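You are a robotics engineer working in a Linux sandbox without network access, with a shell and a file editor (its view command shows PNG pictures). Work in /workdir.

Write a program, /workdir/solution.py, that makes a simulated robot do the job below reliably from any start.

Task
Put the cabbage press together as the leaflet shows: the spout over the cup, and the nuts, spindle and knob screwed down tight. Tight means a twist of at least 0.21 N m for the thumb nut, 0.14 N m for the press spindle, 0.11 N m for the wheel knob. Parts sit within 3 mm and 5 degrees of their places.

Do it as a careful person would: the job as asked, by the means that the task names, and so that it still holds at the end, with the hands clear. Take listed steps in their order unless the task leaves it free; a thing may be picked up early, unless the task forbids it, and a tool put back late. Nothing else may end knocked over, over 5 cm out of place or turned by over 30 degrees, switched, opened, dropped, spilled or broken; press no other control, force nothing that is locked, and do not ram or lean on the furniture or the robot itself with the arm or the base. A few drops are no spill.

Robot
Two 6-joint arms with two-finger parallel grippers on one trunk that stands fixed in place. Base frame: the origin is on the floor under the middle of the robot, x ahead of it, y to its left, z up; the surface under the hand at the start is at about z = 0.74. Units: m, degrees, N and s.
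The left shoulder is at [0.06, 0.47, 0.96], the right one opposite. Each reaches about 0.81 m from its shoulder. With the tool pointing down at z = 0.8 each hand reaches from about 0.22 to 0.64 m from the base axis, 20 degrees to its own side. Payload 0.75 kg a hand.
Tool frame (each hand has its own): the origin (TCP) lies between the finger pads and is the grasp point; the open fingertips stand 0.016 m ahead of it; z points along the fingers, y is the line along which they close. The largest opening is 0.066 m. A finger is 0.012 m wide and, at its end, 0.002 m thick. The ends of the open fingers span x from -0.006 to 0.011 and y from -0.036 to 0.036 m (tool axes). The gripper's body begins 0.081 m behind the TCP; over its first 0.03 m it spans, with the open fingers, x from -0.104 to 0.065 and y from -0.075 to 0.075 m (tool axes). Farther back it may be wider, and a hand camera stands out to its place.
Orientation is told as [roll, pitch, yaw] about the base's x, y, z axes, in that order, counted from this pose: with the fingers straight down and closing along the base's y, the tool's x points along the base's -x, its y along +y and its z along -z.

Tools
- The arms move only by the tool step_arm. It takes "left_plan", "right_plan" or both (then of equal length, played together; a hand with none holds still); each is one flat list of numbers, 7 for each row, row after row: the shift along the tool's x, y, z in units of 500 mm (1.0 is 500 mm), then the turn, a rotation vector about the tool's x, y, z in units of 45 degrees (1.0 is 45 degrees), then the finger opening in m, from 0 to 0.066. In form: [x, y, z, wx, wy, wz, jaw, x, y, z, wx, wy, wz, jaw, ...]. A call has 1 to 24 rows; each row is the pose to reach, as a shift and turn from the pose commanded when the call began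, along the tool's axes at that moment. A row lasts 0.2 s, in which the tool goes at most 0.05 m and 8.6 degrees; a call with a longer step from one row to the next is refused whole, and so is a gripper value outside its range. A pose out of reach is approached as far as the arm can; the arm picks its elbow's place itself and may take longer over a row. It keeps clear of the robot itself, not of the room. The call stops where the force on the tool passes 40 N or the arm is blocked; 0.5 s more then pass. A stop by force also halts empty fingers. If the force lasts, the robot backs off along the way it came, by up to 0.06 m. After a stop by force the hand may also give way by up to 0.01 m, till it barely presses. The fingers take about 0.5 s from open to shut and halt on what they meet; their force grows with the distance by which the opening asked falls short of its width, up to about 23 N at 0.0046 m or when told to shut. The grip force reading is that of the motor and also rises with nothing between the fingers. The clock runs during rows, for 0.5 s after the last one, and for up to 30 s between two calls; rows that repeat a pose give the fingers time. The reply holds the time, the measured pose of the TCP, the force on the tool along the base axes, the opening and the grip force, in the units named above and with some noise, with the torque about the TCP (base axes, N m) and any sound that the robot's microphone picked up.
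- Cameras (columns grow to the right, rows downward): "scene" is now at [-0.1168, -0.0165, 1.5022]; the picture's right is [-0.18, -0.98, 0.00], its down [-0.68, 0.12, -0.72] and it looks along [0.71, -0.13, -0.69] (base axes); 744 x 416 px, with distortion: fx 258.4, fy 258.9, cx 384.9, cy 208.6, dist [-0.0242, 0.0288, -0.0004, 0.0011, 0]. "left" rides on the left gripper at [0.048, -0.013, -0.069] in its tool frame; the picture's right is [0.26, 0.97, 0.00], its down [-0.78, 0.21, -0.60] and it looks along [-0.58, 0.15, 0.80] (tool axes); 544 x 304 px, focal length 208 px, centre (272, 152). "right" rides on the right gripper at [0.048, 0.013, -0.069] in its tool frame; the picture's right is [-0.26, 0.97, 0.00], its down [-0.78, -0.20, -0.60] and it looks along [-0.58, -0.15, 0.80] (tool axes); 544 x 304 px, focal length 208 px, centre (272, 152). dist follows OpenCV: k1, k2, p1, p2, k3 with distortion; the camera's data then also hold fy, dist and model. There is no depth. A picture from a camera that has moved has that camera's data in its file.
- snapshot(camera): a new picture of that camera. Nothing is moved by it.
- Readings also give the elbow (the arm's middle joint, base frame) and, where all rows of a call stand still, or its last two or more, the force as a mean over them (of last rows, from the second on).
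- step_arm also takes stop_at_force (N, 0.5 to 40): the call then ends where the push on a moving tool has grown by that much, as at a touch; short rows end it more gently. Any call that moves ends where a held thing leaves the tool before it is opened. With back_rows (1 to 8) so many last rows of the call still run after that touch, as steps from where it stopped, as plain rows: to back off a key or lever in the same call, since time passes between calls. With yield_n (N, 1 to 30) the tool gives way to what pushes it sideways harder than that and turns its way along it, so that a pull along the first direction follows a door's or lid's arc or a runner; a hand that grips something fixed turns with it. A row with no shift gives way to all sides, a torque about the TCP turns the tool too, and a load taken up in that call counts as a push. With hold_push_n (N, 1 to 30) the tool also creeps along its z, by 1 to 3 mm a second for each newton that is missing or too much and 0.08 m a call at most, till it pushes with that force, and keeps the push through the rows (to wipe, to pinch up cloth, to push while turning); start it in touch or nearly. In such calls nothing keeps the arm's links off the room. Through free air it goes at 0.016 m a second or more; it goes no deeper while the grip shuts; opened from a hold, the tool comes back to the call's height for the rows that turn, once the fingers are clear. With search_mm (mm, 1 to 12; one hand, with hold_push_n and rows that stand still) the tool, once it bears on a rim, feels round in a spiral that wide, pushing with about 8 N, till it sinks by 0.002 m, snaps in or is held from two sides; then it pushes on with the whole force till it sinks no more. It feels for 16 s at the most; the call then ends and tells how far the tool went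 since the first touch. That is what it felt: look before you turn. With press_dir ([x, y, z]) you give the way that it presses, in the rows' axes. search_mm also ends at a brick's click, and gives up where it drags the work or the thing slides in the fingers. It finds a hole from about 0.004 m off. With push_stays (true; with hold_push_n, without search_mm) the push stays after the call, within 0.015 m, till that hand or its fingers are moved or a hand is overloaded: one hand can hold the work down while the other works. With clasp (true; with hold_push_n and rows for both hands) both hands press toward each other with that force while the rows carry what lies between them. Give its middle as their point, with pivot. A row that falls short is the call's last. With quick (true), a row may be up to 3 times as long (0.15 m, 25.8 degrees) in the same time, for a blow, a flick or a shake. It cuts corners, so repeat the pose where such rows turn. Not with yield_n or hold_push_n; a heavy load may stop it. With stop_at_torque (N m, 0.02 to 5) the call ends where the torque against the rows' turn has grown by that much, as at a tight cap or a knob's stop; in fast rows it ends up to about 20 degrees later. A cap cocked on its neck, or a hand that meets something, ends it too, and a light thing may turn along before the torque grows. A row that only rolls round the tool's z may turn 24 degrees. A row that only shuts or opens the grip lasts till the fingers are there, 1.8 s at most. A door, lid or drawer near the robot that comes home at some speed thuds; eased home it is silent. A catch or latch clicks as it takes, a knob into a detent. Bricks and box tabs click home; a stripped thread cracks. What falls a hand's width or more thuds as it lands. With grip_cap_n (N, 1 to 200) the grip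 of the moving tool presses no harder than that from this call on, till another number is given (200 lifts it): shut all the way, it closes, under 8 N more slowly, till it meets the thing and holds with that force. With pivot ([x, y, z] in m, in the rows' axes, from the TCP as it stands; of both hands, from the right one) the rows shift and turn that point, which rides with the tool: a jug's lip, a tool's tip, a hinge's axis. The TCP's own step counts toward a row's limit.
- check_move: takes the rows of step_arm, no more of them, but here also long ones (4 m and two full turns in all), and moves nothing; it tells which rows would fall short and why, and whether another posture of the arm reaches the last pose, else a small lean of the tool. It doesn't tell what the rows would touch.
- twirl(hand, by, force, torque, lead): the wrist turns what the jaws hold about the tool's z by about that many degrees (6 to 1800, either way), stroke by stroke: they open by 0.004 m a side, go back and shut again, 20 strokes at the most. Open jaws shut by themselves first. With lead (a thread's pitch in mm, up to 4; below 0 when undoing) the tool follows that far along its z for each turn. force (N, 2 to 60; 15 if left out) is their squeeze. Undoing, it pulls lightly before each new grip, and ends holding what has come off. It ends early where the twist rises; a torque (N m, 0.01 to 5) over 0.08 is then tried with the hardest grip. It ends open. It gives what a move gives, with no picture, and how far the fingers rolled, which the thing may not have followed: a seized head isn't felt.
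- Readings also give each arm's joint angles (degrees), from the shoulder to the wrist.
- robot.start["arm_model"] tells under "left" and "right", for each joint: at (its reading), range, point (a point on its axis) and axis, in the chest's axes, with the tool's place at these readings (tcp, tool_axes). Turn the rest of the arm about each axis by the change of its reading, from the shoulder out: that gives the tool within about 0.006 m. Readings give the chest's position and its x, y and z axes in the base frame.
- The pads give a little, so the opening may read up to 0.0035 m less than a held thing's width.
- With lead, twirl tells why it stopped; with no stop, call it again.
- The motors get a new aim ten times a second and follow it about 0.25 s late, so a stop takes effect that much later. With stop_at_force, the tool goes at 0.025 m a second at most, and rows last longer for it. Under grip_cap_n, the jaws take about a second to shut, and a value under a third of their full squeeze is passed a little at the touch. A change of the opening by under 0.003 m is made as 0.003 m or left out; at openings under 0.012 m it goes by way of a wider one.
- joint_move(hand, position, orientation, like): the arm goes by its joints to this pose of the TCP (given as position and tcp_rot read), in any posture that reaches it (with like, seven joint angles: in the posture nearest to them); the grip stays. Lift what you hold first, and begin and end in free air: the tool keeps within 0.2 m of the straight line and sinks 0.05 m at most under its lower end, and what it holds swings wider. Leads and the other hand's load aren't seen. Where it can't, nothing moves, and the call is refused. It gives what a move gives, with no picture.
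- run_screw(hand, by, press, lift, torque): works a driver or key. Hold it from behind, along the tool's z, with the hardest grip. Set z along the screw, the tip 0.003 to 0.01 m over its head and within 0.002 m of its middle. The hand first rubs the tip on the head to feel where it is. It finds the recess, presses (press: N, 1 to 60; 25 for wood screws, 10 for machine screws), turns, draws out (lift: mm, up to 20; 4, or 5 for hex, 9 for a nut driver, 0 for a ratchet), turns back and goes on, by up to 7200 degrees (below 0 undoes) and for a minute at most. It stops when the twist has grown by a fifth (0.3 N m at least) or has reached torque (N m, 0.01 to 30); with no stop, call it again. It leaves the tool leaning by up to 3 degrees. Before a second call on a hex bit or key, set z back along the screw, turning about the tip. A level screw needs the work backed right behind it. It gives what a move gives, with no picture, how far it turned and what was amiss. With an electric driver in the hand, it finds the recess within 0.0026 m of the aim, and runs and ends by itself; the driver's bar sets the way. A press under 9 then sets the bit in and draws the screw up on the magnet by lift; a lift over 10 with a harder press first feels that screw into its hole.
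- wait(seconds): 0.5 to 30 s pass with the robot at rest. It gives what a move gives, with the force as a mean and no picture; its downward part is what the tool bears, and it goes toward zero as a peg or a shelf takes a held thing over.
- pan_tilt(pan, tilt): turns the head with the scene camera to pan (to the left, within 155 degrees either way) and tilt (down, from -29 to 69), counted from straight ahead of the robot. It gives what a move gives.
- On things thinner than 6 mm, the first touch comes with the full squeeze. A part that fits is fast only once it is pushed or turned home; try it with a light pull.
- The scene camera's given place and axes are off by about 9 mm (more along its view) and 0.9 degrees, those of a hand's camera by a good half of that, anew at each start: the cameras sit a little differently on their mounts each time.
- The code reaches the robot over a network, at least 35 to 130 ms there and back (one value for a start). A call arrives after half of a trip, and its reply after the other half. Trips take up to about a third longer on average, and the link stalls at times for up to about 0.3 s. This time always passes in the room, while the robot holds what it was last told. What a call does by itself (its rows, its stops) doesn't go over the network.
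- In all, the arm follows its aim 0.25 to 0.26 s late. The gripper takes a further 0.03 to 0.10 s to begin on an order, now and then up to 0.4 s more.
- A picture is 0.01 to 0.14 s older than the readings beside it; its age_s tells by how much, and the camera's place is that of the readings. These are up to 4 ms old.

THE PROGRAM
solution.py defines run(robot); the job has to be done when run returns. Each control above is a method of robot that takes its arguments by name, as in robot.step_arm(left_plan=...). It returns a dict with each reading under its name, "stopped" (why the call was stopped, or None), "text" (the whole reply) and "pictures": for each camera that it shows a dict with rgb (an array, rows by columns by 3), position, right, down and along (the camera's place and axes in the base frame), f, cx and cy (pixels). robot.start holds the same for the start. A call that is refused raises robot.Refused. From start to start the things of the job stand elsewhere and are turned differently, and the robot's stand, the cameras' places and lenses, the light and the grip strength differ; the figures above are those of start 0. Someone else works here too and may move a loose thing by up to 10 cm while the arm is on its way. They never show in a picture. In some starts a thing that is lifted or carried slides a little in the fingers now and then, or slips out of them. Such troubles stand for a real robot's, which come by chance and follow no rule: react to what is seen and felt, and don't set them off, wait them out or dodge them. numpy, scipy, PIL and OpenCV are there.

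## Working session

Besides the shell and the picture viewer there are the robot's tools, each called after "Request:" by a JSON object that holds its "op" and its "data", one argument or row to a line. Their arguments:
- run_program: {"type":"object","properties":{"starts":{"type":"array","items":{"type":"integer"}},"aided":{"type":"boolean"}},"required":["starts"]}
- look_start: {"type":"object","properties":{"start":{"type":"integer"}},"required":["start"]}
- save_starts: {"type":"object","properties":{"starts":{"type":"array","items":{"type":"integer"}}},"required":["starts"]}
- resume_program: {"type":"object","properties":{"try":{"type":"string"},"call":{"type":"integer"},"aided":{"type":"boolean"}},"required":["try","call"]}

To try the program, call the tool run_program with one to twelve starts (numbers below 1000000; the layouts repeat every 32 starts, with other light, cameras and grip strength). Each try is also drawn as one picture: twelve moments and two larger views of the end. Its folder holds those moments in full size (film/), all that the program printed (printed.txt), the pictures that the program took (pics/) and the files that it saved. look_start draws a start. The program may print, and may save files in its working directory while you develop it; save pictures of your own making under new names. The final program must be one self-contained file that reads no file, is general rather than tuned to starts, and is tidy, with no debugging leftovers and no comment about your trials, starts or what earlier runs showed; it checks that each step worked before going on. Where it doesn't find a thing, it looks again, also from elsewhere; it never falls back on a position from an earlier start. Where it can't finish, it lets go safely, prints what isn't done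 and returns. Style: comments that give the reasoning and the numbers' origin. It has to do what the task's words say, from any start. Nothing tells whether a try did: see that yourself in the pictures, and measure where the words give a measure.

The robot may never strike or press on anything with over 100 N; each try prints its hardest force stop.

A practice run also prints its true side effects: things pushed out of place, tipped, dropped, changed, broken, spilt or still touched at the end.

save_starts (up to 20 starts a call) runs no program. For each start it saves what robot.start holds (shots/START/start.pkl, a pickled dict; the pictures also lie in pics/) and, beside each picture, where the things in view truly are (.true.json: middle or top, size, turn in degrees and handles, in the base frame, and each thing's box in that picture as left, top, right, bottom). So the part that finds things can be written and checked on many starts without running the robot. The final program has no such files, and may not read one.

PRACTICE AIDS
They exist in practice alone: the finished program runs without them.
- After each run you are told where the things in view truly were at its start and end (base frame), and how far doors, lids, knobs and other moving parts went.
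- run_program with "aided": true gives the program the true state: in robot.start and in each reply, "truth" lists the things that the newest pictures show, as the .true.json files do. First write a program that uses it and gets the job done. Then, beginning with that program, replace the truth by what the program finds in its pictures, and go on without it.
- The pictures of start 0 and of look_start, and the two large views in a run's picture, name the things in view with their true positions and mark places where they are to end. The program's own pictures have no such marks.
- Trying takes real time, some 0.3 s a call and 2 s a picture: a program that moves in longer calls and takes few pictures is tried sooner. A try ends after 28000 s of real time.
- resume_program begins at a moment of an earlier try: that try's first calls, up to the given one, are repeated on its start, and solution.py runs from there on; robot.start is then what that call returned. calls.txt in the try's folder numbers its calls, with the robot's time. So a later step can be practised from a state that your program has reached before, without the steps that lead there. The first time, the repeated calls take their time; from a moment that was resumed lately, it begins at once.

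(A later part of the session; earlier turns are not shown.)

```bash
cd /workdir; cat src/e_world.py src/f_sight.py
```

```text
from d_shapes import *

# ----------------------------------------------------------------------------
# What is known: one Kalman filter over the arms' errors, the cameras' mounts and the parts.
# ----------------------------------------------------------------------------

# The tool lies some mm and some degrees off its reading; nearly all of that is a fixed
# offset of each joint. The rest, the slop, changes over about a hand's breadth of travel.
SLOP, SLOP_TRAVEL = doubt(0.6, 0.2), 0.15
MODEL_ERROR = doubt(0.15, 0.25)          # no picture places a part better than its shape is known
Guess = namedtuple('Guess', 'cov step', defaults=[np.zeros((6, 6)), np.zeros(6)])        # of how a part has moved unseen


class World:
    """A tree of frames. Each has a pose in its parent's frame and six rows of the covariance."""

    def __init__(self, start):
        self.poses, self.parents, self.rows, self.cov = {}, {}, {}, np.zeros((0, 0))
        self.joints, self.offsets, self.slop, self.opening = {}, {}, {}, {}
        self.lost, self.random = set(), np.random.default_rng(0)       # lost: parts whose place is not known
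        for hand in HANDS:
            tool = read_pose(start, hand)
            self.joints[hand], self.offsets[hand], self.slop[hand] = joints_for(hand, tool)[0], np.zeros(6), np.zeros(6)
            back = np.linalg.inv(jacobian(hand, np.array([0, 20, 70, 0, 90, 0]) * DEG))
            self.reserve(hand + ' offsets', back @ doubt(4, 3) @ back.T + np.eye(6) * (0.4 * DEG) ** 2)
            self.reserve(hand, SLOP)
            self.add(hand + ' camera', inverse(tool) @ Picture(start['pictures'][hand]).told, doubt(4.5, 0.5), hand)
        self.update(start)

    def reserve(self, name, cov):
        if name not in self.rows:
            self.rows[name] = slice(len(self.cov), len(self.cov) + 6)
            self.cov = np.pad(self.cov, (0, 6))
        rows = self.rows[name]
        self.cov[rows], self.cov[:, rows] = 0, 0
        self.cov[rows, rows] = cov

    def add(self, name, T, cov, parent=None):
        self.reserve(name, cov)
        self.poses[name], self.parents[name] = T, parent

    def forget(self, name):
        self.poses.pop(name, None)
        self.lost.discard(name)

    def swap(self, one, other):
        for table in (self.poses, self.parents, self.rows):
            table[one], table[other] = table[other], table[one]

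    def update(self, reading):
        """Follow the arms' readings."""
        for hand in HANDS:
            tool, rows = read_pose(reading, hand), self.rows[hand]
            step = step_between(tool_at(hand, self.joints[hand]), tool)
            kept = np.exp(-(size(step[:3]) + 0.1 * size(step[3:])) / SLOP_TRAVEL)
            self.slop[hand] *= kept
            self.cov[rows] *= kept
            self.cov[:, rows] *= kept
            self.cov[rows, rows] += (1 - kept ** 2) * SLOP
            self.joints[hand], self.opening[hand] = joints_for(hand, tool)[0], reading[hand + '_gripper_width']

    def posture(self, hand):
        return self.joints[hand] + self.offsets[hand]

    def at(self, name):
        """The best guess of a frame's true pose."""
        if name in HANDS:
            return nudged(tool_at(name, self.posture(name)), self.slop[name])
        return np.eye(4) if name is None else self.at(self.parents[name]) @ self.poses[name]

    def leverage(self, name):
        """How a frame is nudged by each of the filter's unknowns."""
        J = np.zeros((6, len(self.cov)))
        if name in HANDS:
            J[:, self.rows[name + ' offsets']], J[:, self.rows[name]] = jacobian(name, self.posture(name)), np.eye(6)
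        elif name is not None:
            above = self.at(self.parents[name])
            J = passed_on(above, self.at(name)) @ self.leverage(self.parents[name])
            J[:, self.rows[name]] += both(above[:3, :3])
        return J

    def relative(self, name, other):
        """The same, as seen from another frame."""
        return self.leverage(name) - passed_on(self.at(other), self.at(name)) @ self.leverage(other)

    def spread(self, name, other=None):
        J = self.relative(name, other)
        return J @ self.cov @ J.T

    def attach(self, name, parent):
        """From now on the part rides with that parent."""
        change = np.eye(len(self.cov))
        change[self.rows[name]] = both(self.at(parent)[:3, :3].T) @ self.relative(name, parent)
        self.cov = change @ self.cov @ change.T
        self.poses[name], self.parents[name] = inverse(self.at(parent)) @ self.at(name), parent

    def drop(self, name):
        self.attach(name, None)
        self.lost.add(name)

    def loosen(self, name, cov, step=np.zeros(6)):
        """The part has moved by about that step; both are in the base frame's axes."""
        inner = both(self.at(self.parents[name])[:3, :3].T)
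        self.cov[self.rows[name], self.rows[name]] += inner @ cov @ inner.T
        self.poses[name] = nudged(self.poses[name], inner @ step)

    def absorb(self, J, weight, pull):
        """Take in a measurement of J @ unknowns, given by its weight matrix and weighted value."""
        gain = self.cov @ J.T @ np.linalg.inv(np.eye(len(J)) + weight @ J @ self.cov @ J.T)
        change = gain @ pull
        self.cov -= gain @ weight @ J @ self.cov
        self.cov = (self.cov + self.cov.T) / 2
        for hand in HANDS:
            self.offsets[hand] += change[self.rows[hand + ' offsets']]
            self.slop[hand] += change[self.rows[hand]]
        for name, T in self.poses.items():
            self.poses[name] = nudged(T, change[self.rows[name]])

    def assume(self, name, other, T, ways, deviations):
        """Contact tells that the part lies at pose T, seen from other, along the given nudges."""
        ways, weight = np.atleast_2d(ways), np.diag(np.asarray(deviations, float) ** -2)
        self.absorb(ways @ self.relative(name, other), weight, weight @ ways @ step_between(self.at(name), T))

    def play(self, name, shift, tilt):
        """The covariance of a held part's slide in the fingers; the deviations are in the tool's axes."""
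        pads = self.at(self.parents[name]) @ pose(0.008 * EZ)
        M = passed_on(pads, self.at(name)) @ both(pads[:3, :3])
        return M @ doubt(np.array(shift), np.array(tilt)) @ M.T

    def guesses(self, name):
        """How a part may have moved unseen: a held one slides down or swings, a standing one is pushed or rolls."""
        if self.parents[name] in HANDS:
            swing = 6 if kind_of(name) in BY_WALL else 0.5
            cov = self.play(name, (3, 0.5, 3), (swing, 6, swing / 2)) + doubt(3 * EZ, 0)
            return [Guess(cov, -drop * MM * np.eye(6)[2]) for drop in (0, 12, 24)]
        askew = lean_of(self.at(name)) > 3 * DEG
        return [Guess(doubt(np.array([5, 5, 2 if askew else 0.3]), np.array([4, 4, 6] if askew else [0.2, 0.2, 4])))]

    def parts(self):
        return [name for name in self.poses if kind_of(name) in SHAPES and not {name, self.parents[name]} & self.lost]

    def held(self, hand):
        return next((name for name in self.parts() if self.parents[name] == hand), None)

    def solids(self, name, T=None):
        """(solid, pose) pairs of a part, or of a hand's fingers."""
        T = self.at(name) if T is None else T
        if name in HANDS:
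            return [(solid, T @ pose(side * EY * self.opening[name] / 2)) for side in FINGERS for solid in FINGERS[side]]
        return [(solid, T @ solid.frame) for solid in SHAPES[kind_of(name)]]

    def scenery(self, eye, name):
        """All else that may hide a thing or lie behind it."""
        pairs = [pair for other in [*self.parts(), *HANDS] if other != name for pair in self.solids(other)]
        for hand in HANDS:
            if self.parents[eye] != hand:
                upper, _, rolled, bent, tool = links(hand, self.posture(hand))
                pairs += [(UPPER, upper @ pose(axes=about(1, np.arctan2(*UPPER_ARM[::2])))), (LOWER_ARM, rolled),
                          (WRIST, bent), *[(block, tool) for block in (RAIL, MOTOR, CAMERA, BRACKET)]]
        return pairs + [(PLATFORM, np.eye(4))]
from e_world import *

# ----------------------------------------------------------------------------
# Fitting a known part to a picture.
# ----------------------------------------------------------------------------


class Fit:
    """A part's shape fitted to one picture, starting from where the filter expects it and a guess."""

    def __init__(self, world, eye, picture, name, guess=Guess()):
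        self.world, self.eye, self.picture, self.name, self.guess = world, eye, picture, name, guess
        self.camera, self.expected = world.at(eye), nudged(world.at(name), guess.step)
        self.prior = world.spread(name, eye) + MODEL_ERROR + guess.cov
        self.shape, self.others = world.solids(name, np.eye(4)), world.scenery(eye, name)
        self.step, self.quality, self.count = np.zeros(6), 0.0, 0

    def edges(self, spacing):
        T = nudged(self.expected, self.step)
        edges = Edges(self.picture, self.camera, [(solid, T @ P) for solid, P in self.shape], self.others, spacing)
        return edges, edges.motion(self.camera, T[:3, 3])

    def run(self):
        prior, self.step = self.prior, np.zeros(6)
        for _ in range(3):
            edges, motion = self.edges(6)
            if len(edges) < 10:
                return self
            across = np.einsum('ei,eij->ej', edges.normal, motion)
            blur = np.sqrt(np.mean(np.einsum('ei,ij,ej->e', across, prior, across)))
            if blur < 1.6:
                break
            self.step += sweep(edges, motion, prior, self.world.random)
            prior = prior * min(0.1, (3 / blur) ** 2)
        return self.refine(self.step)

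    def refine(self, step):
        """Draw the edges from that step onto the nearest ones of the picture."""
        self.step = step
        for spreads in ((2.5, 2.0), (1.5, 1.2, 1.0)):
            edges, motion = self.edges(3)
            if len(edges) < 15:
                return self
            across, built = np.einsum('ei,eij->ej', edges.normal, motion), self.step.copy()
            base = edges.at
            for spread in spreads:
                edges.at = base + motion @ (self.step - built)
                off, sure = edges.measure(spread)
                weight = sure / (1 + (off / (0.6 * spread)) ** 2) ** 2
                self.weight = across.T @ (across * weight[:, None]) / 0.8 ** 2
                self.pull = across.T @ (weight * off) / 0.8 ** 2 + self.weight @ self.step
                self.step = self.prior @ np.linalg.solve(np.eye(6) + self.weight @ self.prior, self.pull)
        self.shown, self.matched = edges, sure * np.exp(-off ** 2 / 2)
        self.quality, self.count = float(self.matched.sum() / edges.clear.sum()), len(edges)
        if self.name == 'beam' and (edges.owners > 0).sum() > 12:          # its long edges match wherever it lies along them
            self.quality = min(self.quality, 0.25 + self.detail())
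        self.surprise = float(self.step @ np.linalg.solve(self.prior, self.step))  #dev
        return self

    def result(self):
        return nudged(self.expected, self.step)

    def detail(self):
        """The quality for the shape's details alone."""
        mine = self.shown.owners >= DETAIL.get(kind_of(self.name), 0)
        return self.matched[mine].sum() / max(self.shown.clear[mine].sum(), 8)

    def colours(self):
        return self.shown.colours(self.shown.at)

    def absorb(self):
        if self.guess.cov.any():
            self.world.loosen(self.name, *self.guess)
        damp = np.linalg.inv(np.eye(6) + self.weight @ MODEL_ERROR)
        self.world.absorb(self.world.relative(self.name, self.eye), damp @ self.weight, damp @ self.pull)
```

```bash
cd /workdir; cat src/c_pictures.py; cat dev/rec.py; cat dev/show.py dev/sum.py
```

```text
from a_geometry import *

# ----------------------------------------------------------------------------
# Pictures: finding the edges that a part's model foretells.
# ----------------------------------------------------------------------------

# Tint of each stuff as (red - green, yellow - blue) over brightness, with the table as grey.
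TINT = dict(green=(-0.12, 0.05), red=(0.30, 0.15), brass=(0.09, 0.30), wood=(0.08, 0.14))
# Which of two grey stuffs is the brighter, where that does not depend on reflections.
SHADE = dict(black=-1, finger=-1, hole=-1, table=0, green=0, red=0, brass=0, wood=0)


def tint_of(rgb):
    r, g, b = np.moveaxis(rgb, -1, 0)
    return np.stack([r - g, (r + g) / 2 - b], -1) / (r + g + b + 0.1)[..., None]


class Picture:
    """One camera picture with its lens model."""

    def __init__(self, shot, balance=(1, 1, 1)):
        self.rgb = (shot['rgb'] * np.asarray(balance) / 255).astype(np.float32)
        self.focal = np.array([shot['f'], shot.get('fy', shot['f'])])
        self.centre = np.array([shot['cx'], shot['cy']]) - 0.5      # pixel centres are whole numbers
        self.dist = np.array(shot.get('dist', np.zeros(5)), float)
        self.extent = np.array(self.rgb.shape[1::-1])
        u, _, v = np.linalg.svd(np.array([shot['right'], shot['down'], shot['along']]).T)
        self.told = pose(shot['position'], u @ v)
        self.maps = {}

    def pixels(self, points):
        """Where points, given in the camera's axes, show."""
        xy = np.clip(points[..., :2] / np.maximum(points[..., 2:], 1e-3), -3, 3)
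        if self.dist.any():
            k1, k2, p1, p2, k3 = self.dist
            x, y = xy[..., :1], xy[..., 1:]
            rr = x * x + y * y
            xy = xy * (1 + rr * (k1 + rr * (k2 + rr * k3))) + np.concatenate(
                [2 * p1 * x * y + p2 * (rr + 2 * x * x), p1 * (rr + 2 * y * y) + 2 * p2 * x * y], -1)
        return xy * self.focal + self.centre

    def rays(self, pixels):
        """Unit rays through pixels, in the camera's axes."""
        xy = (pixels - self.centre) / self.focal
        for _ in range(6 if self.dist.any() else 0):
            xy = xy + 0.8 * (pixels - self.pixels(np.c_[xy, np.ones(len(xy))])) / self.focal
        return unit(np.c_[xy, np.ones(len(xy))])

    def inside(self, pixels, border=3):
        return np.all((pixels > border) & (pixels < self.extent - 1 - border), -1)

    def sample(self, pixels, image=None):
        image = self.rgb if image is None else image
        return np.stack([map_coordinates(image[..., k], [pixels[..., 1], pixels[..., 0]], order=1, mode='nearest')
                         for k in range(image.shape[2])], -1)

    def slopes(self, blur):
        """Gradients along x and y of the two tints and of log brightness, at one scale."""
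        if blur not in self.maps:
            soft = cv2.GaussianBlur(self.rgb, (0, 0), 0.7)
            layers = cv2.GaussianBlur(np.dstack([tint_of(soft), np.log(soft.mean(2) + 0.06)]), (0, 0), blur)
            gain = 2.5 * np.hypot(blur, 1.0)                       # a step of 1 then peaks at about 1
            self.maps[blur] = np.concatenate([np.gradient(layers, axis=a) for a in (1, 0)], -1) * gain
        return self.maps[blur]

    def likeness(self, stuff):
        """For each pixel, from 0 to 1: how well its colour suits a stuff, against the table round it."""
        if 'table' not in self.maps:
            small = cv2.resize(np.clip(self.rgb * 255, 0, 255).astype(np.uint8), None, fx=0.25, fy=0.25, interpolation=cv2.INTER_AREA)
            around = cv2.resize(cv2.medianBlur(small, 25), tuple(self.extent)).astype(np.float32) / 255
            own = tint_of(around)
            tint = tint_of(cv2.GaussianBlur(self.rgb, (0, 0), 0.6)) - own * (np.linalg.norm(own, axis=2, keepdims=True) < 0.035)
            light, strength = self.rgb.mean(2) / (around.mean(2) + 0.02), np.linalg.norm(tint, axis=2)
            grey, dark = np.exp(-(strength / 0.05) ** 2), np.clip((0.65 - light) / 0.25, 0, 1)
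            self.maps.update(table=grey * (1 - dark), white=grey * (1 - dark), paper=grey * (1 - dark), black=grey ** 0.3 * dark,
                             steel=0.3 + 0.7 * grey, hole=0.5 + 0.5 * dark, finger=0.5 + 0.5 * dark)
            for name, hue in TINT.items():
                aside = np.arccos(np.clip(tint @ unit(np.array(hue)) / (strength + 1e-6), -1, 1))
                self.maps[name] = np.tanh(strength / (0.3 * size(hue))) * np.exp(-(aside / (35 * DEG)) ** 2)
        return self.maps[stuff]


def first_hits(solids, eye, rays):
    """For each ray the distance to the nearest of the (solid, pose) pairs, its index and face."""
    depth, which, face = np.full(len(rays), np.inf), np.full(len(rays), -1), np.zeros(len(rays), int)
    for k, (solid, T) in enumerate(solids):
        d, f = solid.cast(carry(inverse(T), eye), rays @ T[:3, :3])
        nearer = d < depth
        depth[nearer], which[nearer], face[nearer] = d[nearer], k, f[nearer]
    return depth, which, face


class Edges:
    """The visible edge points of some solids, and what should lie on their two sides."""

    def __init__(self, picture, camera, own, others=(), spacing=5.0):
        self.picture, eye, to_camera = picture, camera[:3, 3], inverse(camera)
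        points, tangents, lines, owners = [np.zeros((0, 3))], [np.zeros((0, 3))], [], []
        for k, (solid, T) in enumerate(own):
            step = spacing * max(size(T[:3, 3] - eye), 0.06) / picture.focal[0]
            for p, t in solid.outline(carry(inverse(T), eye), step):
                lines += [len(points)] * len(p)
                owners += [k] * len(p)
                points.append(carry(T, p))
                tangents.append(t @ T[:3, :3].T)
        points, tangents = np.vstack(points), np.vstack(tangents)
        local = carry(to_camera, points)
        at = picture.pixels(local)
        along = picture.pixels(carry(to_camera, points + 1e-4 * tangents)) - at
        # Lines seen nearly end-on are thinned out, so that the points lie evenly in the picture.
        gone = np.cumsum(np.minimum(np.linalg.norm(np.diff(at, axis=0, prepend=at[:1]), axis=1), spacing)) // (0.8 * spacing)
        keep = (local[:, 2] > 0.015) & picture.inside(at) & (np.diff(gone, prepend=-1) > 0)
        points, at, normal = points[keep], at[keep], unit(along[keep])[:, ::-1] * [1, -1]
        lines, owners = np.array(lines, int)[keep], np.array(owners, int)[keep]

        # An edge shows if nothing hides it and the rays just beside it meet different faces.
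        solids, reach = [*own, *others], np.linalg.norm(points - eye, axis=1)
        rays = picture.rays(np.vstack([at, at - normal, at + normal, at - 3 * normal, at + 3 * normal]))
        depth, which, face = (a.reshape(5, -1) for a in first_hits(solids, eye, rays @ camera[:3, :3].T))
        flank = np.array([k < len(own) and isinstance(s, Round) for k, (s, _) in enumerate(solids)] + [False])
        grazing = (which[1] != which[2]) & flank[which[0]] & (which[0] == owners) & (face[0] == 1)
        seen = depth[0] > reach - np.where(grazing, 4 * MM, 1.5 * MM)
        seen &= (which[1] != which[2]) | (face[1] != face[2])
        seen &= (which[1] == owners) | (which[2] == owners)
        seen &= np.all((which < len(own)) | (depth > reach - 3 * MM), 0)
        stuffs = np.array([s.stuff for s, _ in solids] + ['table'], object)[which[1:3]]
        bored = np.array([0 < getattr(s, 'bore', 0) < 7 * MM for s, _ in solids] + [False])
        stuffs[bored[which[1:3]] & (face[1:3] == 2)] = 'hole'
        self.points, self.at, self.normal = points[seen], at[seen], normal[seen]
        self.lines, self.owners = lines[seen], owners[seen]
        self.stuffs = stuffs[:, seen]
        sides = list(zip(*self.stuffs))
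        self.tint = np.array([np.subtract(TINT.get(b, (0, 0)), TINT.get(a, (0, 0))) * ('hole' not in (a, b))
                              for a, b in sides]).reshape(-1, 2)
        self.shade = np.array([SHADE[b] - SHADE[a] if a in SHADE and b in SHADE else 0 for a, b in sides])
        self.tinted = np.linalg.norm(self.tint, axis=1) > 0.05
        # Bare steel mirrors what is round it, so its upright faces often show no edge.
        mirror = (stuffs == 'steel') & (face[1:3] > 0)
        self.clear = np.where(mirror.any(0), 0.5, 1.0)[seen]

    def __len__(self):
        return len(self.points)

    def agreement(self, tint, shade):
        """From 0 to 1: how well steps in tint and log brightness suit each edge. Last axis: the edges."""
        by_tint = np.tanh(np.maximum((tint * unit(self.tint)).sum(-1), 0) / 0.06)
        by_shade = np.tanh(np.where(self.shade == 0, np.abs(shade), np.maximum(shade * self.shade, 0)) / 0.25)
        return np.where(self.tinted, by_tint, np.maximum(by_shade, 0.7 * np.tanh(
            np.linalg.norm(tint, axis=-1) / 0.1) * (self.shade == 0)))

    def support(self, pixels, blur):
        """Mean agreement of the edges for many trial places at once (trials x edges x 2)."""
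        u = np.clip(np.rint(pixels).astype(int), 0, self.picture.extent - 1)
        g = self.picture.slopes(blur)[u[..., 1], u[..., 0]]
        across = g[..., :3] * self.normal[:, :1] + g[..., 3:] * self.normal[:, 1:]
        along = g[..., :3] * self.normal[:, 1:] - g[..., 3:] * self.normal[:, :1]
        across = np.sign(across) * np.maximum(np.abs(across) - np.abs(along), 0)
        weight = np.where(self.tinted, 1.0, 0.6)
        return self.agreement(across[..., :2], across[..., 2]) @ weight / weight.sum()

    def colours(self, pixels):
        """How well the colours beside the edges suit the stuffs, each stuff counting alike, for many trial places."""
        beside = np.clip(np.rint(pixels[..., None, :, :] + np.multiply.outer((-1.5, 1.5), self.normal)).astype(int), 0, self.picture.extent - 1)
        spots = {stuff: beside[..., self.stuffs == stuff, :] for stuff in set(self.stuffs.flat) if (self.stuffs == stuff).mean() > 0.08}
        return np.prod([self.picture.likeness(stuff)[u[..., 1], u[..., 0]].mean(-1) for stuff, u in spots.items()], 0)

    def measure(self, spread):
        """For each edge point, where the picture's edge lies along the normal (px) and how surely."""
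        n = int(np.ceil(2.5 * spread + 2.5)) * 2
        offsets = np.arange(-n, n + 1) / 2
        line = self.at + offsets[:, None, None] * self.normal
        aside = self.normal[:, ::-1] * [1, -1]
        colour = sum(self.picture.sample(line + k * aside) for k in (-1, 0, 1)) / 3
        steep = np.linalg.norm(colour[4:-2] - colour[2:-4], axis=-1)
        before, after = colour[:-6], colour[6:]
        sure = self.agreement(tint_of(after) - tint_of(before),
                              np.log((after.mean(-1) + 0.06) / (before.mean(-1) + 0.06)))
        sure = (sure * np.tanh(steep / 0.04))[1:-1] * (steep[1:-1] >= steep[:-2]) * (steep[1:-1] > steep[2:])
        bend = np.minimum(steep[:-2] - 2 * steep[1:-1] + steep[2:], -1e-6)
        place = offsets[4:-4, None] + np.clip((steep[:-2] - steep[2:]) / bend / 4, -0.5, 0.5)
        best = (sure * np.exp(-0.5 * (place / spread) ** 2)).argmax(0), np.arange(len(self))
        return place[best], sure[best]

    def motion(self, camera, origin):
        """How the pixels move (edges x 2 x 6) as the solids are nudged about origin."""
        to_camera = inverse(camera)
        flow = np.stack([self.picture.pixels(carry(to_camera, self.points + 1e-5 * e)) - self.at
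                         for e in np.eye(3)], -1) / 1e-5
        return np.concatenate([flow, np.cross((self.points - origin)[:, None], flow)], -1)


def sweep(edges, motion, covariance, random):
    """The likeliest nudge of the solids, by ever narrower clouds of trials drawn from covariance."""
    values, vectors = np.linalg.eigh(covariance)
    root = vectors * np.sqrt(np.maximum(values, 0))
    flow = motion @ root
    mean, cloud = np.zeros(6), np.eye(6) * 1.3
    for count in (2500, 800, 600, 400, 400):
        width = np.sqrt(((flow @ cloud) ** 2).sum((1, 2)).mean())
        blur = 4 if width > 14 else 2 if width > 4 else 1
        trials = mean + np.r_[np.zeros((1, 6)), random.normal(size=(count, 6))] @ cloud.T
        score = edges.support(edges.at + np.einsum('eij,tj->tei', flow, trials), blur)
        elite = trials[np.argsort(0.004 * (trials ** 2).sum(1) - score)[:max(count // 80, 10)]]
        mean = elite[0]
        cloud = np.linalg.cholesky(0.5 * np.cov(elite.T) + 0.08 * cloud @ cloud.T)
    return root @ mean
import sys; sys.path[:0]=['/workdir/dev','/workdir/src']
import pickle,copy,time,os,numpy as np
np.set_printoptions(precision=3,suppress=True,linewidth=200)
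_f=None; S=dict(n=0,t=0.,stdout=not os.getcwd().startswith('/workdir/runs'),quiet=False,truth=None)
def note(*a):
    global _f
    if S['quiet']: return
    if S['stdout']: return print(*a)
    if _f is None: _f=open('log.txt','a')
    print(*a,file=_f,flush=True)
log=note
def note_call(arms,control,args):
    r=arms.reading; S['n']+=1; S['t']=r.get('time_s',0); hs=[h for h in('left','right') if h+'_plan' in args or args.get('hand')==h]
    o={k:(np.round(v,3).tolist() if isinstance(v,(list,float)) else v) for k,v in args.items() if not k.endswith('_plan') and k!='hand'}
    s=' '.join(f"{h[0].upper()} n={len(args.get(h+'_plan',[]))//7} p={(arms.world.at(h)[:3,3]*1000).round(1)} F={r[h+'_ft_force']} w={r[h+'_gripper_width']*1000:.1f}/{r[h+'_gripper_force']}" for h in hs)
    if not S['stdout']:
        if control=='step_arm': S['pending']=(S['n'],hs,dict(arms.world.joints),{h:arms.world.held(h) for h in hs},bool(r['stopped']) or len(o)>0,{h:r[h+'_ft_force'] for h in hs})
    extra=[l for l in r['text'].split('\n') if l.strip() and not l.startswith(('time_s','left_','right_','chest','head','left joints','right joints','stops so far'))]
    note(f"      #{S['n']} t={S['t']} {control if control!='step_arm' else ''} {s} {o or ''} {'STOP '+r['stopped'] if r['stopped'] else ''} {' | '.join(extra)}")
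def note_aim(arms):
    if not S['stdout']: pickle.dump((*S['pending'],dict(arms.aim)),open('lag.pkl','ab'))
def note_picture(world,camera,reply):
    S['n']+=1; S['truth']=reply.get('truth'); shot=reply['pictures'][camera]
    if not S['stdout']:
        import cv2
        w=copy.copy(world); w.cov=w.cov.astype(np.float32); os.makedirs('w',exist_ok=True)
        pickle.dump((w,camera,{k:v for k,v in shot.items() if k!='rgb'},S['truth']),open(f"w/{S['n']}.pkl",'wb'))
        cv2.imwrite(f"w/{S['n']}.png",shot['rgb'][...,::-1])
    note(f"      #{S['n']} picture {camera}")
def note_fit(fit,found):
    if found is None or not fit.count: return note(f"        fit {fit.name}: out of sight")
    s=fit.step/([1e-3]*3+[np.pi/180]*3)
    note(f"        fit {fit.name}: {'ok ' if found else 'NO '} q={fit.quality:.2f} n={fit.count} sur={fit.surprise:.0f} step={s.round(1)}")
def checkpoint(job,label):
    note(f"==== {label} after call {S['n']} t={S['t']} cpu={time.process_time():.0f}")
    if not S['stdout']:
        r=job.arms.robot; job.arms.robot=job.robot=None; pickle.dump((job,S['n']),open(f"ck{S['n']}.pkl",'wb')); job.arms.robot=job.robot=r
def resume(robot,run,n):
    job,S['n']=pickle.load(open(f'/workdir/runs/{run}/ck{n}.pkl','rb')); job.arms.robot=job.robot=robot
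    if not hasattr(job.arms,'roughness'): job.arms.bias={h:np.zeros(6) for h in('left','right')}; job.arms.roughness={h:np.ones(6) for h in('left','right')}
    job.__dict__.pop('hands',None)
    note('resumed',run,n,'time',robot.start.get('time_s')); return job
def truth_of(*words):
    for t in S['truth'] or []:
        if any(w in t['name'] for w in words): note('        TRUTH',t['name'],t['centre'],'yaw',t['yaw'],'tilt',t['tilt'],t['foot_top_z'],{k:v for k,v in t.items() if k not in('name','centre','yaw','tilt','foot_top_z','size','box')} or '')
def note_survey(world,front):
    if S['stdout']: return
    pickle.dump(({n:world.at(n) for n in world.parts()},front),open('layout.pkl','wb')); note('SURVEYED t',S['t'],'front',round(front,3),'cpu',round(time.process_time()))
"""show.py RUN N [N...] : draws the model (as the filter had it before the picture, or after fits with -f) over pictures"""
import sys,glob; sys.path[:0]=['/workdir/dev','/workdir/src']
from rec import *
from i_eyes import *
from mont import mont,up
def rundir(r): return sorted(glob.glob(f'/workdir/runs/{r}*'))[0]
def load(run,n):
    d=rundir(run); w,cam,shot,truth=pickle.load(open(f'{d}/w/{n}.pkl','rb')); w.cov=w.cov.astype(float); w.__dict__.setdefault('lost',set())
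    shot['rgb']=cv2.imread(f'{d}/w/{n}.png')[...,::-1].copy(); return w,cam,shot,truth
def overlay(w,cam,shot,s=2,names=None,im=None):
    pic=Picture(shot); im=up(shot['rgb'],s) if im is None else im
    for n in names if names is not None else w.parts()+list(HANDS):
        e=Edges(pic,w.at(cam+' camera'),w.solids(n),w.scenery(cam+' camera',n),4)
        for u in e.at: cv2.circle(im,tuple(((u+0.5)*s-0.5).round().astype(int)),1,(255,0,255) if n not in HANDS else (0,255,255),-1)
    return im
if __name__=='__main__':
    a=[x for x in sys.argv[1:] if not x.startswith('-')]; ims=[]; s=1.5 if len(a)>3 else 2
    for n in a[1:]:
        w,cam,shot,_=load(a[0],n)
        im=up(shot['rgb'],s) if '-r' in sys.argv or cam+' camera' not in w.poses else overlay(w,cam,shot,s)
        cv2.putText(im,f'{n} {cam}',(4,16),0,.55,(255,255,0),2); ims.append(im)
    mont(ims,min(2,len(ims)))
"""sum.py RUN [STARTS]: one paragraph per start"""
import sys,glob,re; sys.path[:0]=['/workdir/dev','/workdir/src']
from rec import *
from g3_bench import *
from t2 import NAMES,merged
import lay
def errs(d,s):
    if not os.path.exists(d+'/layout.pkl'): return 'NO SURVEY'
    P,front=pickle.load(open(d+'/layout.pkl','rb')); tr=merged(lay.things(s%32)); o=''; off=np.zeros(2)
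    for n,T in P.items():
        c=[np.array(t['centre']) for t in tr if NAMES.get(t['name'])==kind_of(n)]
        if not c or n=='leaflet': continue
        m=carry(T,MIDDLE[kind_of(n)]*([0,0,1] if n=='pan' else 1)); e=min(size((m-x)[:2]) for x in c)
        if e>(.016 if n=='pan' else .010 if n=='spindle' else .008) or n[:3] in('sle','nut','cup','kno') and lean_of(T)>.2: o+=f' {n}:{e*1000:.0f}mm@({m[0]:.3f},{m[1]:.3f}) lean {lean_of(T)/DEG:.0f}'
    return f"front {front-P['base'][0,3]:.2f}"+o
for d in sorted(glob.glob(f'/workdir/runs/{sys.argv[1]}_start*'),key=lambda d:int(d.split('start')[1])):
    s=int(d.split('start')[1])
    if sys.argv[2:] and str(s) not in sys.argv[2:]: continue
    o=''
    for k,l in enumerate(open(d+'/log.txt'),1):
        if l.startswith('SURVEYED'): o+=f'S{float(l.split()[2]):.0f} '
        elif l.startswith('ACTION'):
            m=re.match(r"ACTION (put|relay) ([a-z ]+) \('(.)\w+', np.float64\(([-\d.]+)",l)
            if m: o+=('~' if m[1]=='relay' else '')+f'{m[2][:3]}{m[2].split()[1][0].upper() if " " in m[2] else ""}:{m[3]}{m[4]} '
            else: o+='>>'+','.join('%.2f'%float(x) for x in re.findall(r'-?\d+\.\d*',l)[:2])+' '
        elif l.startswith('TROUBLE'): o+=f'[{k}: {l[8:58].strip()}] '
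        m=re.search(r' t=([\d.]+)',l)
        if m: t=m[1]
    print(f'{s}/{s%32}',errs(d,s),'|',o,'t',t)
```

```bash
cd /workdir; python3 dev/sum.py 057; for s in 177 183; do grep -n -E "ROLL|LEFT|TROUBLE|ACTION" runs/057_start$s/log.txt | tail -45 | cut -c1-150; done
```

```text
172/12 front -0.26 basket:10mm@(0.619,0.324) lean 0 knob:12mm@(0.428,0.550) lean 0 | S151 cup:l0.2 pan:l0.2 [432: the left arm was stopped: stopped in row 6 (left h] pan:l0.2 bas:l0.0 plu:l0.5 ~nutL:l1.0 >>0.40,0.04 sleR:r0.8 sleL:r2.9 bea:r0.6 nutL:l0.1 nutR:r0.1 ~spi:r7.7 spi:r2.2 whe:r0.9 kno:l0.1 >>0.53,0.11 [3176: sliding the press: stopped in row 6 (right hand):] >>0.53,0.11  t 1493.5
173/13 front -0.26 base:8mm@(0.462,0.105) lean 0 board:8mm@(0.590,-0.115) lean 0 spindle:11mm@(0.507,-0.268) lean 89 nut right:9mm@(0.470,-0.170) lean 0 wheel:9mm@(0.321,-0.188) lean 0 beam:9mm@(0.415,-0.155) lean 0 | S151 cup:l0.2 pan:l0.3 bas:l-0.1 plu:l0.0 >>0.35,0.07 sleR:r0.6 sleL:r2.9 bea:r0.5 nutL:l0.1 nutR:r0.1 spi:r2.1 whe:r0.9 kno:l-0.0 >>0.48,0.10  t 1203.6
174/14 front -0.26 spindle:865mm@(0.509,0.591) lean 69 | [1258: not found: the spindle] S877 cup:l0.2 pan:l0.2 [1906: the pan is not where it was] pan:l0.1 bas:l-0.0 plu:l0.5 ~nutL:l1.0 >>0.36,0.02 sleR:r0.2 sleL:r1.6 bea:r0.6 nutL:l0.1 nutR:r0.1 spi:l1.3 [3411: the spindle is not where it was] ~spi:r4.2 spi:r2.6 whe:r0.1 [4024: lifting the wheel: stopped in row 4 (right hand):] whe:r0.1 [4119: the right arm was stopped: stopped in row 6 (right] whe:r0.1 kno:l0.1 >>0.49,0.06  t 2260.9
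175/15 front -0.26 | S378 cup:l0.2 pan:l0.2 bas:l-0.0 plu:l0.8 >>0.36,0.04 sleR:r0.1 [1599: the right arm was stopped: stopped in row 1 (right] sleR:r0.1 sleL:r1.7 bea:r0.3 nutL:l-0.0 nutR:r0.1 ~spi:r4.1 spi:r2.9 whe:r0.3 kno:l0.0 >>0.49,0.06  t 1520.9
176/16 front -0.26 base:10mm@(0.459,0.008) lean 0 board:10mm@(0.583,-0.255) lean 0 sleeve left:10mm@(0.578,-0.196) lean 0 sleeve right:11mm@(0.583,-0.251) lean 0 spindle:11mm@(0.327,-0.068) lean 81 beam:10mm@(0.438,-0.248) lean 0 plunger:10mm@(0.343,-0.194) lean 0 wheel:10mm@(0.311,-0.310) lean 0 cup:329mm@(0.657,0.099) lean 0 nut left:9mm@(0.263,-0.065) lean 0 nut right:10mm@(0.501,-0.167) lean 0 | S213 ~spi:r2.9 >>0.40,-0.02 ~nutL:l1.2 >>0.37,-0.02 >>0.34,-0.02 >>0.42,0.01 [711: no way was found to put the cup in] [754: no way was found to put the cup in] [794: no way was found to put the cup in] [834: no way was found to put the cup in] [874: no way was found to put the cup in] >>0.48,0.01  t 721.6
177/17 front -0.26 | S186 cup:l0.9 ~nutL:l1.2 ~nutR:r1.7 ~plu:r1.7 >>0.46,-0.01 pan:l0.4 bas:l0.2 [705: the basket is not where it was] bas:l0.3 plu:r0.4 sleR:r0.9 sleL:r2.0 bea:r0.5 nutL:l0.1 [1685: turning the nut left: stopped in row 1 (left hand)] [1761: turning the nut left: stopped in row 1 (left hand)] >>0.46,-0.09 nutR:r0.1 [1927: lifting the nut right: stopped in row 4 (right han] nutR:r0.9 [2237: the nut right does not sit right] nutR:r0.7 [2287: the grip on the nut right is 32 mm wide] [2899: not found: the nut right] [3622: not found: the nut right] [4332: not found: the nut right] [5037: not found: the nut right]  t 1800.0
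178/18 front -0.26 spindle:855mm@(0.525,0.698) lean 82 | S554 cup:l0.2 pan:l0.3 bas:l-0.0 plu:l0.1 [1703: the plunger is not where it was] [2524: not found: the spindle] plu:l0.1 ~nutR:l0.9 >>0.41,0.13 ~nutL:l1.2 ~bea:r1.2 >>0.41,0.01 [3747: sliding the press: a hand has lost its rod] sleR:r1.0 sleL:l2.5 bea:r1.1 nutL:l0.0 nutR:l0.4 ~spi:l8.7 [4773: the grip on the spindle is 0 mm wide] spi:l1.8 [5358: the spindle is not where it was] spi:l2.3 [6249: the spindle is not where it was] ~spi:r7.9 spi:r2.1 whe:r1.7 kno:l0.0 >>0.54,0.15 [7158: sliding the press: stopped in row 3 (left hand): t] [7189: no way was found to slide the press back] [7213: no way was found to slide the press back] [7237: no way was found to slide the press back] [7261: no way was found to slide the press back]  t 3161.3
179/19 front -0.26 | S203 ~plu:r1.0 cup:l0.2 pan:l0.2 bas:l0.1 plu:l0.4 ~bea:r0.9 >>0.40,0.04 sleR:r1.0 [843: the right arm was stopped: stopped in row 5 (right] sleR:r2.4 [1249: the right hand was stopped: stopped in row 2 (righ] >>0.43,0.03 >>0.46,0.03 >>0.49,0.03 [1430: no way was found to put the sleeve right in] [1469: no way was found to put the sleeve right in] [1503: no way was found to put the sleeve right in] [1537: no way was found to put the sleeve right in] [1571: no way was found to put the sleeve right in] [1605: no way was found to slide the press back] [1639: no way was found to slide the press back]  t 828.8
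180/20 front -0.26 | S280 cup:l0.2 pan:l0.2 bas:l0.9 plu:l0.4 ~spi:r2.1 ~nutR:r1.2 [1142: the nut right lies badly in the hand] ~nutR:r1.1 >>0.36,0.05 sleR:r0.5 [1438: lowering the sleeve right: stopped in row 3 (right] ~sleR:l7.0 sleR:l0.5 [1774: the sleeve right is not where it was] sleR:r0.0 [2200: the grip on the sleeve right is 0 mm wide] sleR:r7.3 [2683: the grip on the sleeve right is 0 mm wide] ~sleR:l8.1 [2981: the sleeve right is not where it was] >>0.49,0.11  t 1274.0
181/21 front -0.26 | S146 cup:l0.2 pan:l0.2 bas:l-0.0 plu:l0.4 ~nutL:l1.0 >>0.36,0.03 sleR:r0.0 sleL:r1.6 bea:r0.2 nutL:l0.2 nutR:r0.6 spi:r3.3 [1747: lifting the spindle: stopped in row 4 (right hand)] spi:r2.7 [2225: the spindle does not go in] spi:r0.3 [2297: the grip on the spindle is 0 mm wide] spi:r3.5 [2952: the spindle does not sit right] spi:l2.0 whe:r0.3 kno:l0.1 >>0.49,0.06  t 1617.0
182/22 front -0.26 | S182 cup:l0.2 pan:l0.2 bas:l-0.1 plu:l0.5 ~nutL:l0.9 ~nutR:r0.8 >>0.36,0.04 sleR:r0.6 sleL:r1.7 bea:r0.3 nutL:l0.1 nutR:r0.1 ~spi:l8.1 [1848: the spindle lies badly in the hand] ~spi:l7.5 [1921: lifting the spindle: stopped in row 4 (left hand):] ~spi:l7.3 spi:l3.0 whe:r0.3 kno:l-0.0 >>0.49,0.10  t 1369.3
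183/23 front -0.26 | S185 cup:l0.2 pan:l0.2 bas:l-0.1 plu:l0.4 ~nutL:l1.0 ~bea:r1.0 >>0.40,0.04 sleR:r0.9 sleL:r2.9 bea:r0.6 [1170: the beam is not where it was] bea:r0.6 nutL:l0.1 [1720: the nut left did not get tight] [1807: turning the nut left: stopped in row 1 (left hand)] [1921: turning the nut left: stopped in row 1 (left hand)] [2034: turning the nut left: stopped in row 1 (left hand)] [2149: turning the nut left: stopped in row 1 (left hand)] >>0.53,0.11  t 990.7
1629:   ROLL 20 at -137 M 0.15 0.01 
1631:   ROLL 20 at -117 M 0.17 0.03 
1633:   ROLL 20 at -98 M 0.19 0.05 
1635:   ROLL 20 at -78 M 0.16 0.02 
1637:   ROLL 20 at -57 M 0.12 -0.02 
1639:   ROLL 20 at -37 M 0.19 0.05 
1641:   ROLL 20 at -17 M 0.13 -0.01 
1643:   ROLL 20 at 2 M 0.09 -0.05 
1645:   ROLL 20 at 23 M 0.15 0.01 
1647:   ROLL 20 at 43 M 0.16 0.02 
1649:   ROLL 20 at 63 M 0.11 -0.03 
1651:   ROLL 20 at 83 M 0.1 -0.04 
1653:   ROLL 20 at 103 M 0.11 -0.03 
1655:   ROLL 20 at 122 M 0.15 0.01 
1657:   ROLL 20 at 142 M 0.29 0.15 
1659:   ROLL 8 at 150 M 0.39 0.25 
1661:   ROLL 7 at 157 M 0.48 0.34 
1668:   LEFT nut left -0.0
1678:   ROLL 20 at -137 M 0.21 0.07 
1680:   ROLL 20 at -118 M 0.32 0.18 
1682:   ROLL 8 at -109 M 0.17 0.03 
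1684:   ROLL 20 at -89 M -0.01 -0.15 stopped in row 1 (left hand): the held thing left the tool; 
1685:TROUBLE turning the nut left: stopped in row 1 (left hand): the held thing left the tool; the commanded pose is now the measured one
1744:   LEFT nut left -0.2
1756:   ROLL 20 at -139 M 0.33 0.19 
1758:   ROLL 8 at -130 M -0.01 -0.15 
1760:   ROLL 20 at -124 M -0.04 -0.18 stopped in row 1 (left hand): the held thing left the tool; 
1761:TROUBLE turning the nut left: stopped in row 1 (left hand): the held thing left the tool; the commanded pose is now the measured one
1820:   LEFT nut left -0.4
1828:   ROLL 20 at -139 M 0.04 -0.1 
1830:   ROLL 20 at -120 M 0.52 0.38 
1832:   ROLL 3 at -117 M 0.47 0.33 
1834:   ROLL 3 at -113 M 0.46 0.32 
1836:   ROLL 4 at -109 M 0.08 -0.06 
1840:ACTION slide base [ 0.456 -0.09   0.74 ] t 826.6
1907:ACTION put nut right ('right', np.float64(0.1), array([ 0.455, -0.171,  0.898]), 'tilt', 0) t 858.0
1927:TROUBLE lifting the nut right: stopped in row 4 (right hand): the held thing left the tool; the commanded pose is now the measured one
2036:ACTION put nut right ('right', np.float64(0.9), array([ 0.455, -0.172,  0.898]), 'tilt', 20) t 899.4
2237:TROUBLE the nut right does not sit right
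2269:ACTION put nut right ('right', np.float64(0.7), array([ 0.455, -0.172,  0.898]), 'tilt', 0) t 965.2
2287:TROUBLE the grip on the nut right is 32 mm wide
2899:TROUBLE not found: the nut right
3622:TROUBLE not found: the nut right
4332:TROUBLE not found: the nut right
5037:TROUBLE not found: the nut right
1678:   ROLL 8 at -123 M 0.38 0.26 
1680:   ROLL 7 at -116 M 0.17 0.05 
1687:   LEFT nut left -0.1
1695:   ROLL 20 at -138 M 0.34 0.22 
1697:   ROLL 8 at -129 M 0.0 -0.12 
1704:   LEFT nut left -0.1
1710:   ROLL 20 at -139 M 0.21 0.09 
1712:   ROLL 8 at -131 M 0.37 0.25 
1714:   ROLL 7 at -124 M 0.35 0.23 
1716:   ROLL 8 at -115 M 0.16 0.04 
1720:TROUBLE the nut left did not get tight
1778:   LEFT nut left -0.3
1788:   ROLL 20 at -139 M 0.16 0.02 
1790:   ROLL 20 at -119 M 0.07 -0.08 
1792:   ROLL 20 at -99 M 0.26 0.11 
1794:   ROLL 8 at -91 M 0.14 -0.01 
1796:   ROLL 20 at -71 M 0.25 0.11 
1798:   ROLL 8 at -63 M 0.34 0.2 
1800:   ROLL 8 at -55 M 0.32 0.18 
1802:   ROLL 8 at -47 M 0.33 0.19 
1804:   ROLL 8 at -39 M 0.11 -0.03 
1806:   ROLL 20 at -28 M -0.11 -0.25 stopped in row 1 (left hand): the held thing left the tool; 
1807:TROUBLE turning the nut left: stopped in row 1 (left hand): the held thing left the tool; the commanded pose is now the measured one
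1904:   LEFT nut left -0.6
1912:   ROLL 20 at -139 M 0.24 0.1 
1914:   ROLL 8 at -131 M 0.22 0.08 
1916:   ROLL 8 at -123 M 0.01 -0.13 
1918:   ROLL 20 at -102 M -0.09 -0.23 
1920:   ROLL 20 at -83 M -0.01 -0.15 stopped in row 1 (left hand): the held thing left the tool; 
1921:TROUBLE turning the nut left: stopped in row 1 (left hand): the held thing left the tool; the commanded pose is now the measured one
2017:   LEFT nut left -0.7
2025:   ROLL 20 at -139 M 0.17 0.03 
2027:   ROLL 20 at -119 M -0.04 -0.2 
2029:   ROLL 20 at -99 M 0.14 -0.02 
2031:   ROLL 20 at -79 M 0.1 -0.04 
2033:   ROLL 20 at -59 M 0.01 -0.13 stopped in row 1 (left hand): the held thing left the tool; 
2034:TROUBLE turning the nut left: stopped in row 1 (left hand): the held thing left the tool; the commanded pose is now the measured one
2130:   LEFT nut left -0.9
2140:   ROLL 20 at -139 M 0.19 0.05 
2142:   ROLL 20 at -119 M 0.03 -0.14 
2144:   ROLL 20 at -99 M 0.19 0.02 
2146:   ROLL 20 at -79 M 0.22 0.03 
2148:   ROLL 20 at -58 M -0.06 -0.25 stopped in row 1 (left hand): the held thing left the tool; 
2149:TROUBLE turning the nut left: stopped in row 1 (left hand): the held thing left the tool; the commanded pose is now the measured one
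2236:ACTION slide base [0.532 0.111 0.74 ] t 947.3
```

```bash
cd /workdir; for s in $(seq 172 183); do echo "== $s $(grep -B1 ROLL runs/057_start$s/log.txt | grep -o 'w=[0-9.]*/[0-9.]*' | head -1)"; grep -E "ROLL|LEFT|ACTION" runs/057_start$s/log.txt | awk '/ROLL/{ if ($7+0>0.07) printf "%s:%s ", $2, $7 } /LEFT/{printf "| "} /ACTION put (nut|spi|kno)/{printf "\n   %s ", $3}' | cut -c1-330; echo; done; sed -n 1668,1720p runs/057_start183/log.txt | cut -c1-190
```

```text
== 172 w=28.2/32.7

   nut | | | | | | | 20:0.12 8:0.32 4:0.42 
   nut | | | | | | | 20:0.11 8:0.22 8:0.29 5:0.21 
   spindle | | | | | | 20:0.22 3:0.2 4:0.55 
   knob | | | | | | | 8:0.14 5:0.2 3:0.17 3:0.18 3:0.13 5:0.3 

== 173 w=28.1/32.8

   nut | | | | | | | 20:0.13 8:0.19 8:0.33 3:0.32 4:0.4 
   nut | | | | | | | 20:0.13 8:0.2 8:0.32 4:0.43 
   spindle | | | | | | 20:0.09 8:0.19 5:0.16 6:0.2 4:0.47 
   knob | | | | | | | 8:0.21 

== 174 w=28.1/33.2

   nut | | | | | | | 20:0.13 8:0.32 4:0.33 3:0.44 
   nut | | | | | | | 20:0.36 3:0.47 
   spindle 
   spindle | | | | | | 20:0.18 5:0.23 3:0.23 3:0.25 3:0.39 
   knob | | | | | | | 8:0.19 3:0.21 3:0.26 

== 175 w=27.4/32.1

   nut | | | | | | 20:0.08 | 20:0.08 8:0.13 8:0.28 6:0.31 4:0.4 
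   nut | | | | | | | 20:0.28 6:0.47 
   spindle | | | | | | 147:0.08 20:0.18 5:0.25 3:0.24 3:0.35 
   knob | | | | | | | 8:0.15 4:0.17 3:0.2 3:0.21 3:0.21 3:0.37 

== 176 

== 177 w=27.4/31.6

   nut | | | | | | | 20:0.15 8:0.25 7:0.34 | 20:0.18 | 20:0.19 | 20:0.38 3:0.33 3:0.32 
   nut 
   nut 
   nut 

== 178 w=27.1/26.9

   nut | | | | | | | 20:0.14 8:0.23 8:0.36 | 20:0.19 8:0.36 3:0.36 3:0.34 3:0.34 3:0.28 
   nut | | | | | | | 20:0.08 8:0.2 8:0.24 | 20:0.22 8:0.31 4:0.25 
   spindle 
   spindle 
   spindle | | | | | | 20:0.21 4:0.25 3:0.27 3:0.37 
   knob | | | | | | | 20:0.17 3:0.21 3:0.21 3:0.25 

== 179 

== 180 

== 181 w=27.0/28.9

   nut | | | | | | | 20:0.09 8:0.17 8:0.31 4:0.26 
   nut | | | | | | | 20:0.11 8:0.15 8:0.24 8:0.35 3:0.35 3:0.33 
   spindle 
   spindle 
   spindle 
   spindle 
   spindle | | | | | | 20:0.22 3:0.21 4:0.32 
   knob | | | | | | | 16:0.46 

== 182 w=28.1/33.5

   nut | | | | | | | 20:0.08 20:0.3 5:0.36 3:0.4 
   nut | | | | | | | 20:0.13 8:0.13 7:0.25 | 8:0.16 20:0.36 3:0.52 
   spindle | | | | | | 20:0.18 5:0.24 3:0.29 
   knob | | | | | | | 20:0.2 3:0.21 3:0.25 

== 183 w=27.6/21.7

   nut | | | | | | | 20:0.08 | 20:0.12 8:0.18 8:0.15 8:0.08 8:0.21 | 20:0.2 8:0.24 8:0.26 | 20:0.22 | 20:0.09 8:0.25 7:0.23 | 20:0.11 20:0.11 8:0.2 8:0.18 8:0.19 | 20:0.1 8:0.08 | | 

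      #463 t=747.6  L n=1 p=[403.3 127.6 913.4] F=[9.2, -10.0, -0.6] w=46.1/0.2   
   settle left [-2.1  2.1 -1.5] 0.5 [-0.  -0.3  0.2 -0.2 -0.2] [1.7 1.1 1.3 1.4 1.6]
      #464 t=748.3  L n=1 p=[401.6 129.9 912.9] F=[-3.2, 1.9, 2.1] w=46.1/0.1   
   settle left [-0.5 -0.2 -1. ] 0.5 [-0.  -0.2  0.2 -0.2 -0.1] [1.7 1.1 1.3 1.4 1.8]
      #465 t=749.3  L n=1 p=[401.  129.7 912.6] F=[-3.4, 2.8, 2.5] w=28.3/22.0   
      #466 t=750.4  L n=2 p=[400.7 129.  912.2] F=[-4.9, 2.8, 2.7] w=27.3/22.2   
   ROLL 20 at -138 M 0.32 0.2 
      #467 t=751.2  L n=1 p=[400.7 128.5 912.1] F=[-0.5, -1.0, 5.1] w=27.4/21.5   
   ROLL 8 at -131 M 0.36 0.24 
      #468 t=752.0  L n=1 p=[400.2 127.  912.1] F=[-3.1, 0.3, 2.3] w=27.9/22.4   
   ROLL 8 at -123 M 0.38 0.26 
      #469 t=752.7  L n=1 p=[399.2 125.9 912.2] F=[1.2, -2.3, 4.4] w=27.0/21.6   
   ROLL 7 at -116 M 0.17 0.05 
      #470 t=753.7  L n=1 p=[399.3 126.5 911.7] F=[1.3, -0.6, 2.2] w=46.1/0.1   
      #471 t=754.9  L n=3 p=[400.  130.6 912.1] F=[1.2, -2.5, -2.4] w=46.1/0.0   
      #472 picture left
        fit base: ok  q=0.82 n=64 sur=0 step=[-0.  -0.3  0.2 -0.   0.  -0. ]
        fit beam: ok  q=0.76 n=49 sur=0 step=[-0.1  0.  -0.1 -0.  -0.1 -0. ]
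        fit nut left: ok  q=0.79 n=114 sur=0 step=[ 0.  -0.1  0.2  0.1 -0.   0.1]
   LEFT nut left -0.1
        TRUTH thumb nut [0.404, 0.126, 0.898] yaw 90.0 tilt 0 [0.891, 0.906] 
        TRUTH thumb nut [0.317, -0.204, 0.747] yaw -30.0 tilt 0 [0.74, 0.755] 
   settle left [ 1.1 -1.1 -0. ] 0.6 [-0.  -0.2  0.2 -0.2 -0.1] [1.7 1.1 1.3 1.4 1.8]
      #473 t=755.9  L n=1 p=[401.4 128.6 912.2] F=[6.4, -6.5, 0.5] w=46.1/0.2   
   settle left [-0.2  1.1 -0.2] 0.8 [-0.  -0.2  0.2 -0.1 -0. ] [1.7 1.1 1.3 1.6 1.5]
      #474 t=756.9  L n=1 p=[401.6 128.5 912.1] F=[3.1, -3.5, 0.8] w=28.1/22.1   
      #475 t=757.9  L n=2 p=[400.9 123.8 912.7] F=[1.8, -4.7, -0.6] w=26.9/21.9   
   ROLL 20 at -138 M 0.34 0.22 
      #476 t=758.7  L n=1 p=[399.2 121.6 912.4] F=[3.6, -7.3, -0.7] w=24.4/22.7   
   ROLL 8 at -129 M 0.0 -0.12 
      #477 t=759.6  L n=1 p=[401.3 126.1 912.4] F=[4.7, -4.4, 1.0] w=46.3/0.1   
      #478 t=760.8  L n=3 p=[402.  130.9 912.2] F=[-7.5, 5.8, -0.7] w=46.3/0.0   
      #479 picture left
        fit base: ok  q=0.85 n=62 sur=0 step=[ 0.1 -0.1  0.2 -0.  -0.   0.1]
        fit beam: ok  q=0.76 n=49 sur=0 step=[ 0.   0.  -0.1 -0.  -0.   0.1]
        fit nut left: ok  q=0.83 n=113 sur=0 step=[ 0.  -0.   0.2 -0.  -0.1  0. ]
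   LEFT nut left -0.1
        TRUTH thumb nut [0.404, 0.126, 0.898] yaw 90.0 tilt 0 [0.891, 0.906] 
        TRUTH thumb nut [0.317, -0.204, 0.747] yaw -30.0 tilt 0 [0.74, 0.755] 
   settle left [-0.9 -1.2 -0.2] 0.5 [-0.  -0.2  0.2 -0.1 -0. ] [1.7 1.1 1.3 1.6 1.5]
      #480 t=762.1  L n=1 p=[400.7 130.4 911.9] F=[-6.4, 5.6, 0.4] w=28.3/22.2   
      #481 t=763.0  L n=2 p=[400.4 127.6 912. ] F=[-8.6, 5.7, 0.3] w=27.3/21.7   
   ROLL 20 at -139 M 0.21 0.09 
      #482 t=763.8  L n=1 p=[400.5 127.7 912. ] F=[-4.8, 0.8, 1.5] w=27.3/22.2   
   ROLL 8 at -131 M 0.37 0.25 
      #483 t=764.6  L n=1 p=[400.2 126.5 911.9] F=[-7.2, 3.2, 0.1] w=27.7/22.1   
   ROLL 7 at -124 M 0.35 0.23 
      #484 t=765.4  L n=1 p=[398.6 124.8 911.9] F=[-5.0, 0.6, 1.7] w=26.5/22.1   
   ROLL 8 at -115 M 0.16 0.04 
      #485 t=766.4  L n=1 p=[403.5 129.6 911.9] F=[-5.0, 4.2, -0.1] w=46.4/0.0   
      #486 t=767.5  L n=3 p=[397.7 130.5 912.6] F=[6.8, -5.1, -0.5] w=46.4/0.0   
      #487 t=768.9  L n=4 p=[397.3 130.8 954.5] F=[-0.1, 0.2, -5.0] w=46.4/0.0   
TROUBLE the nut left did not get tight
```

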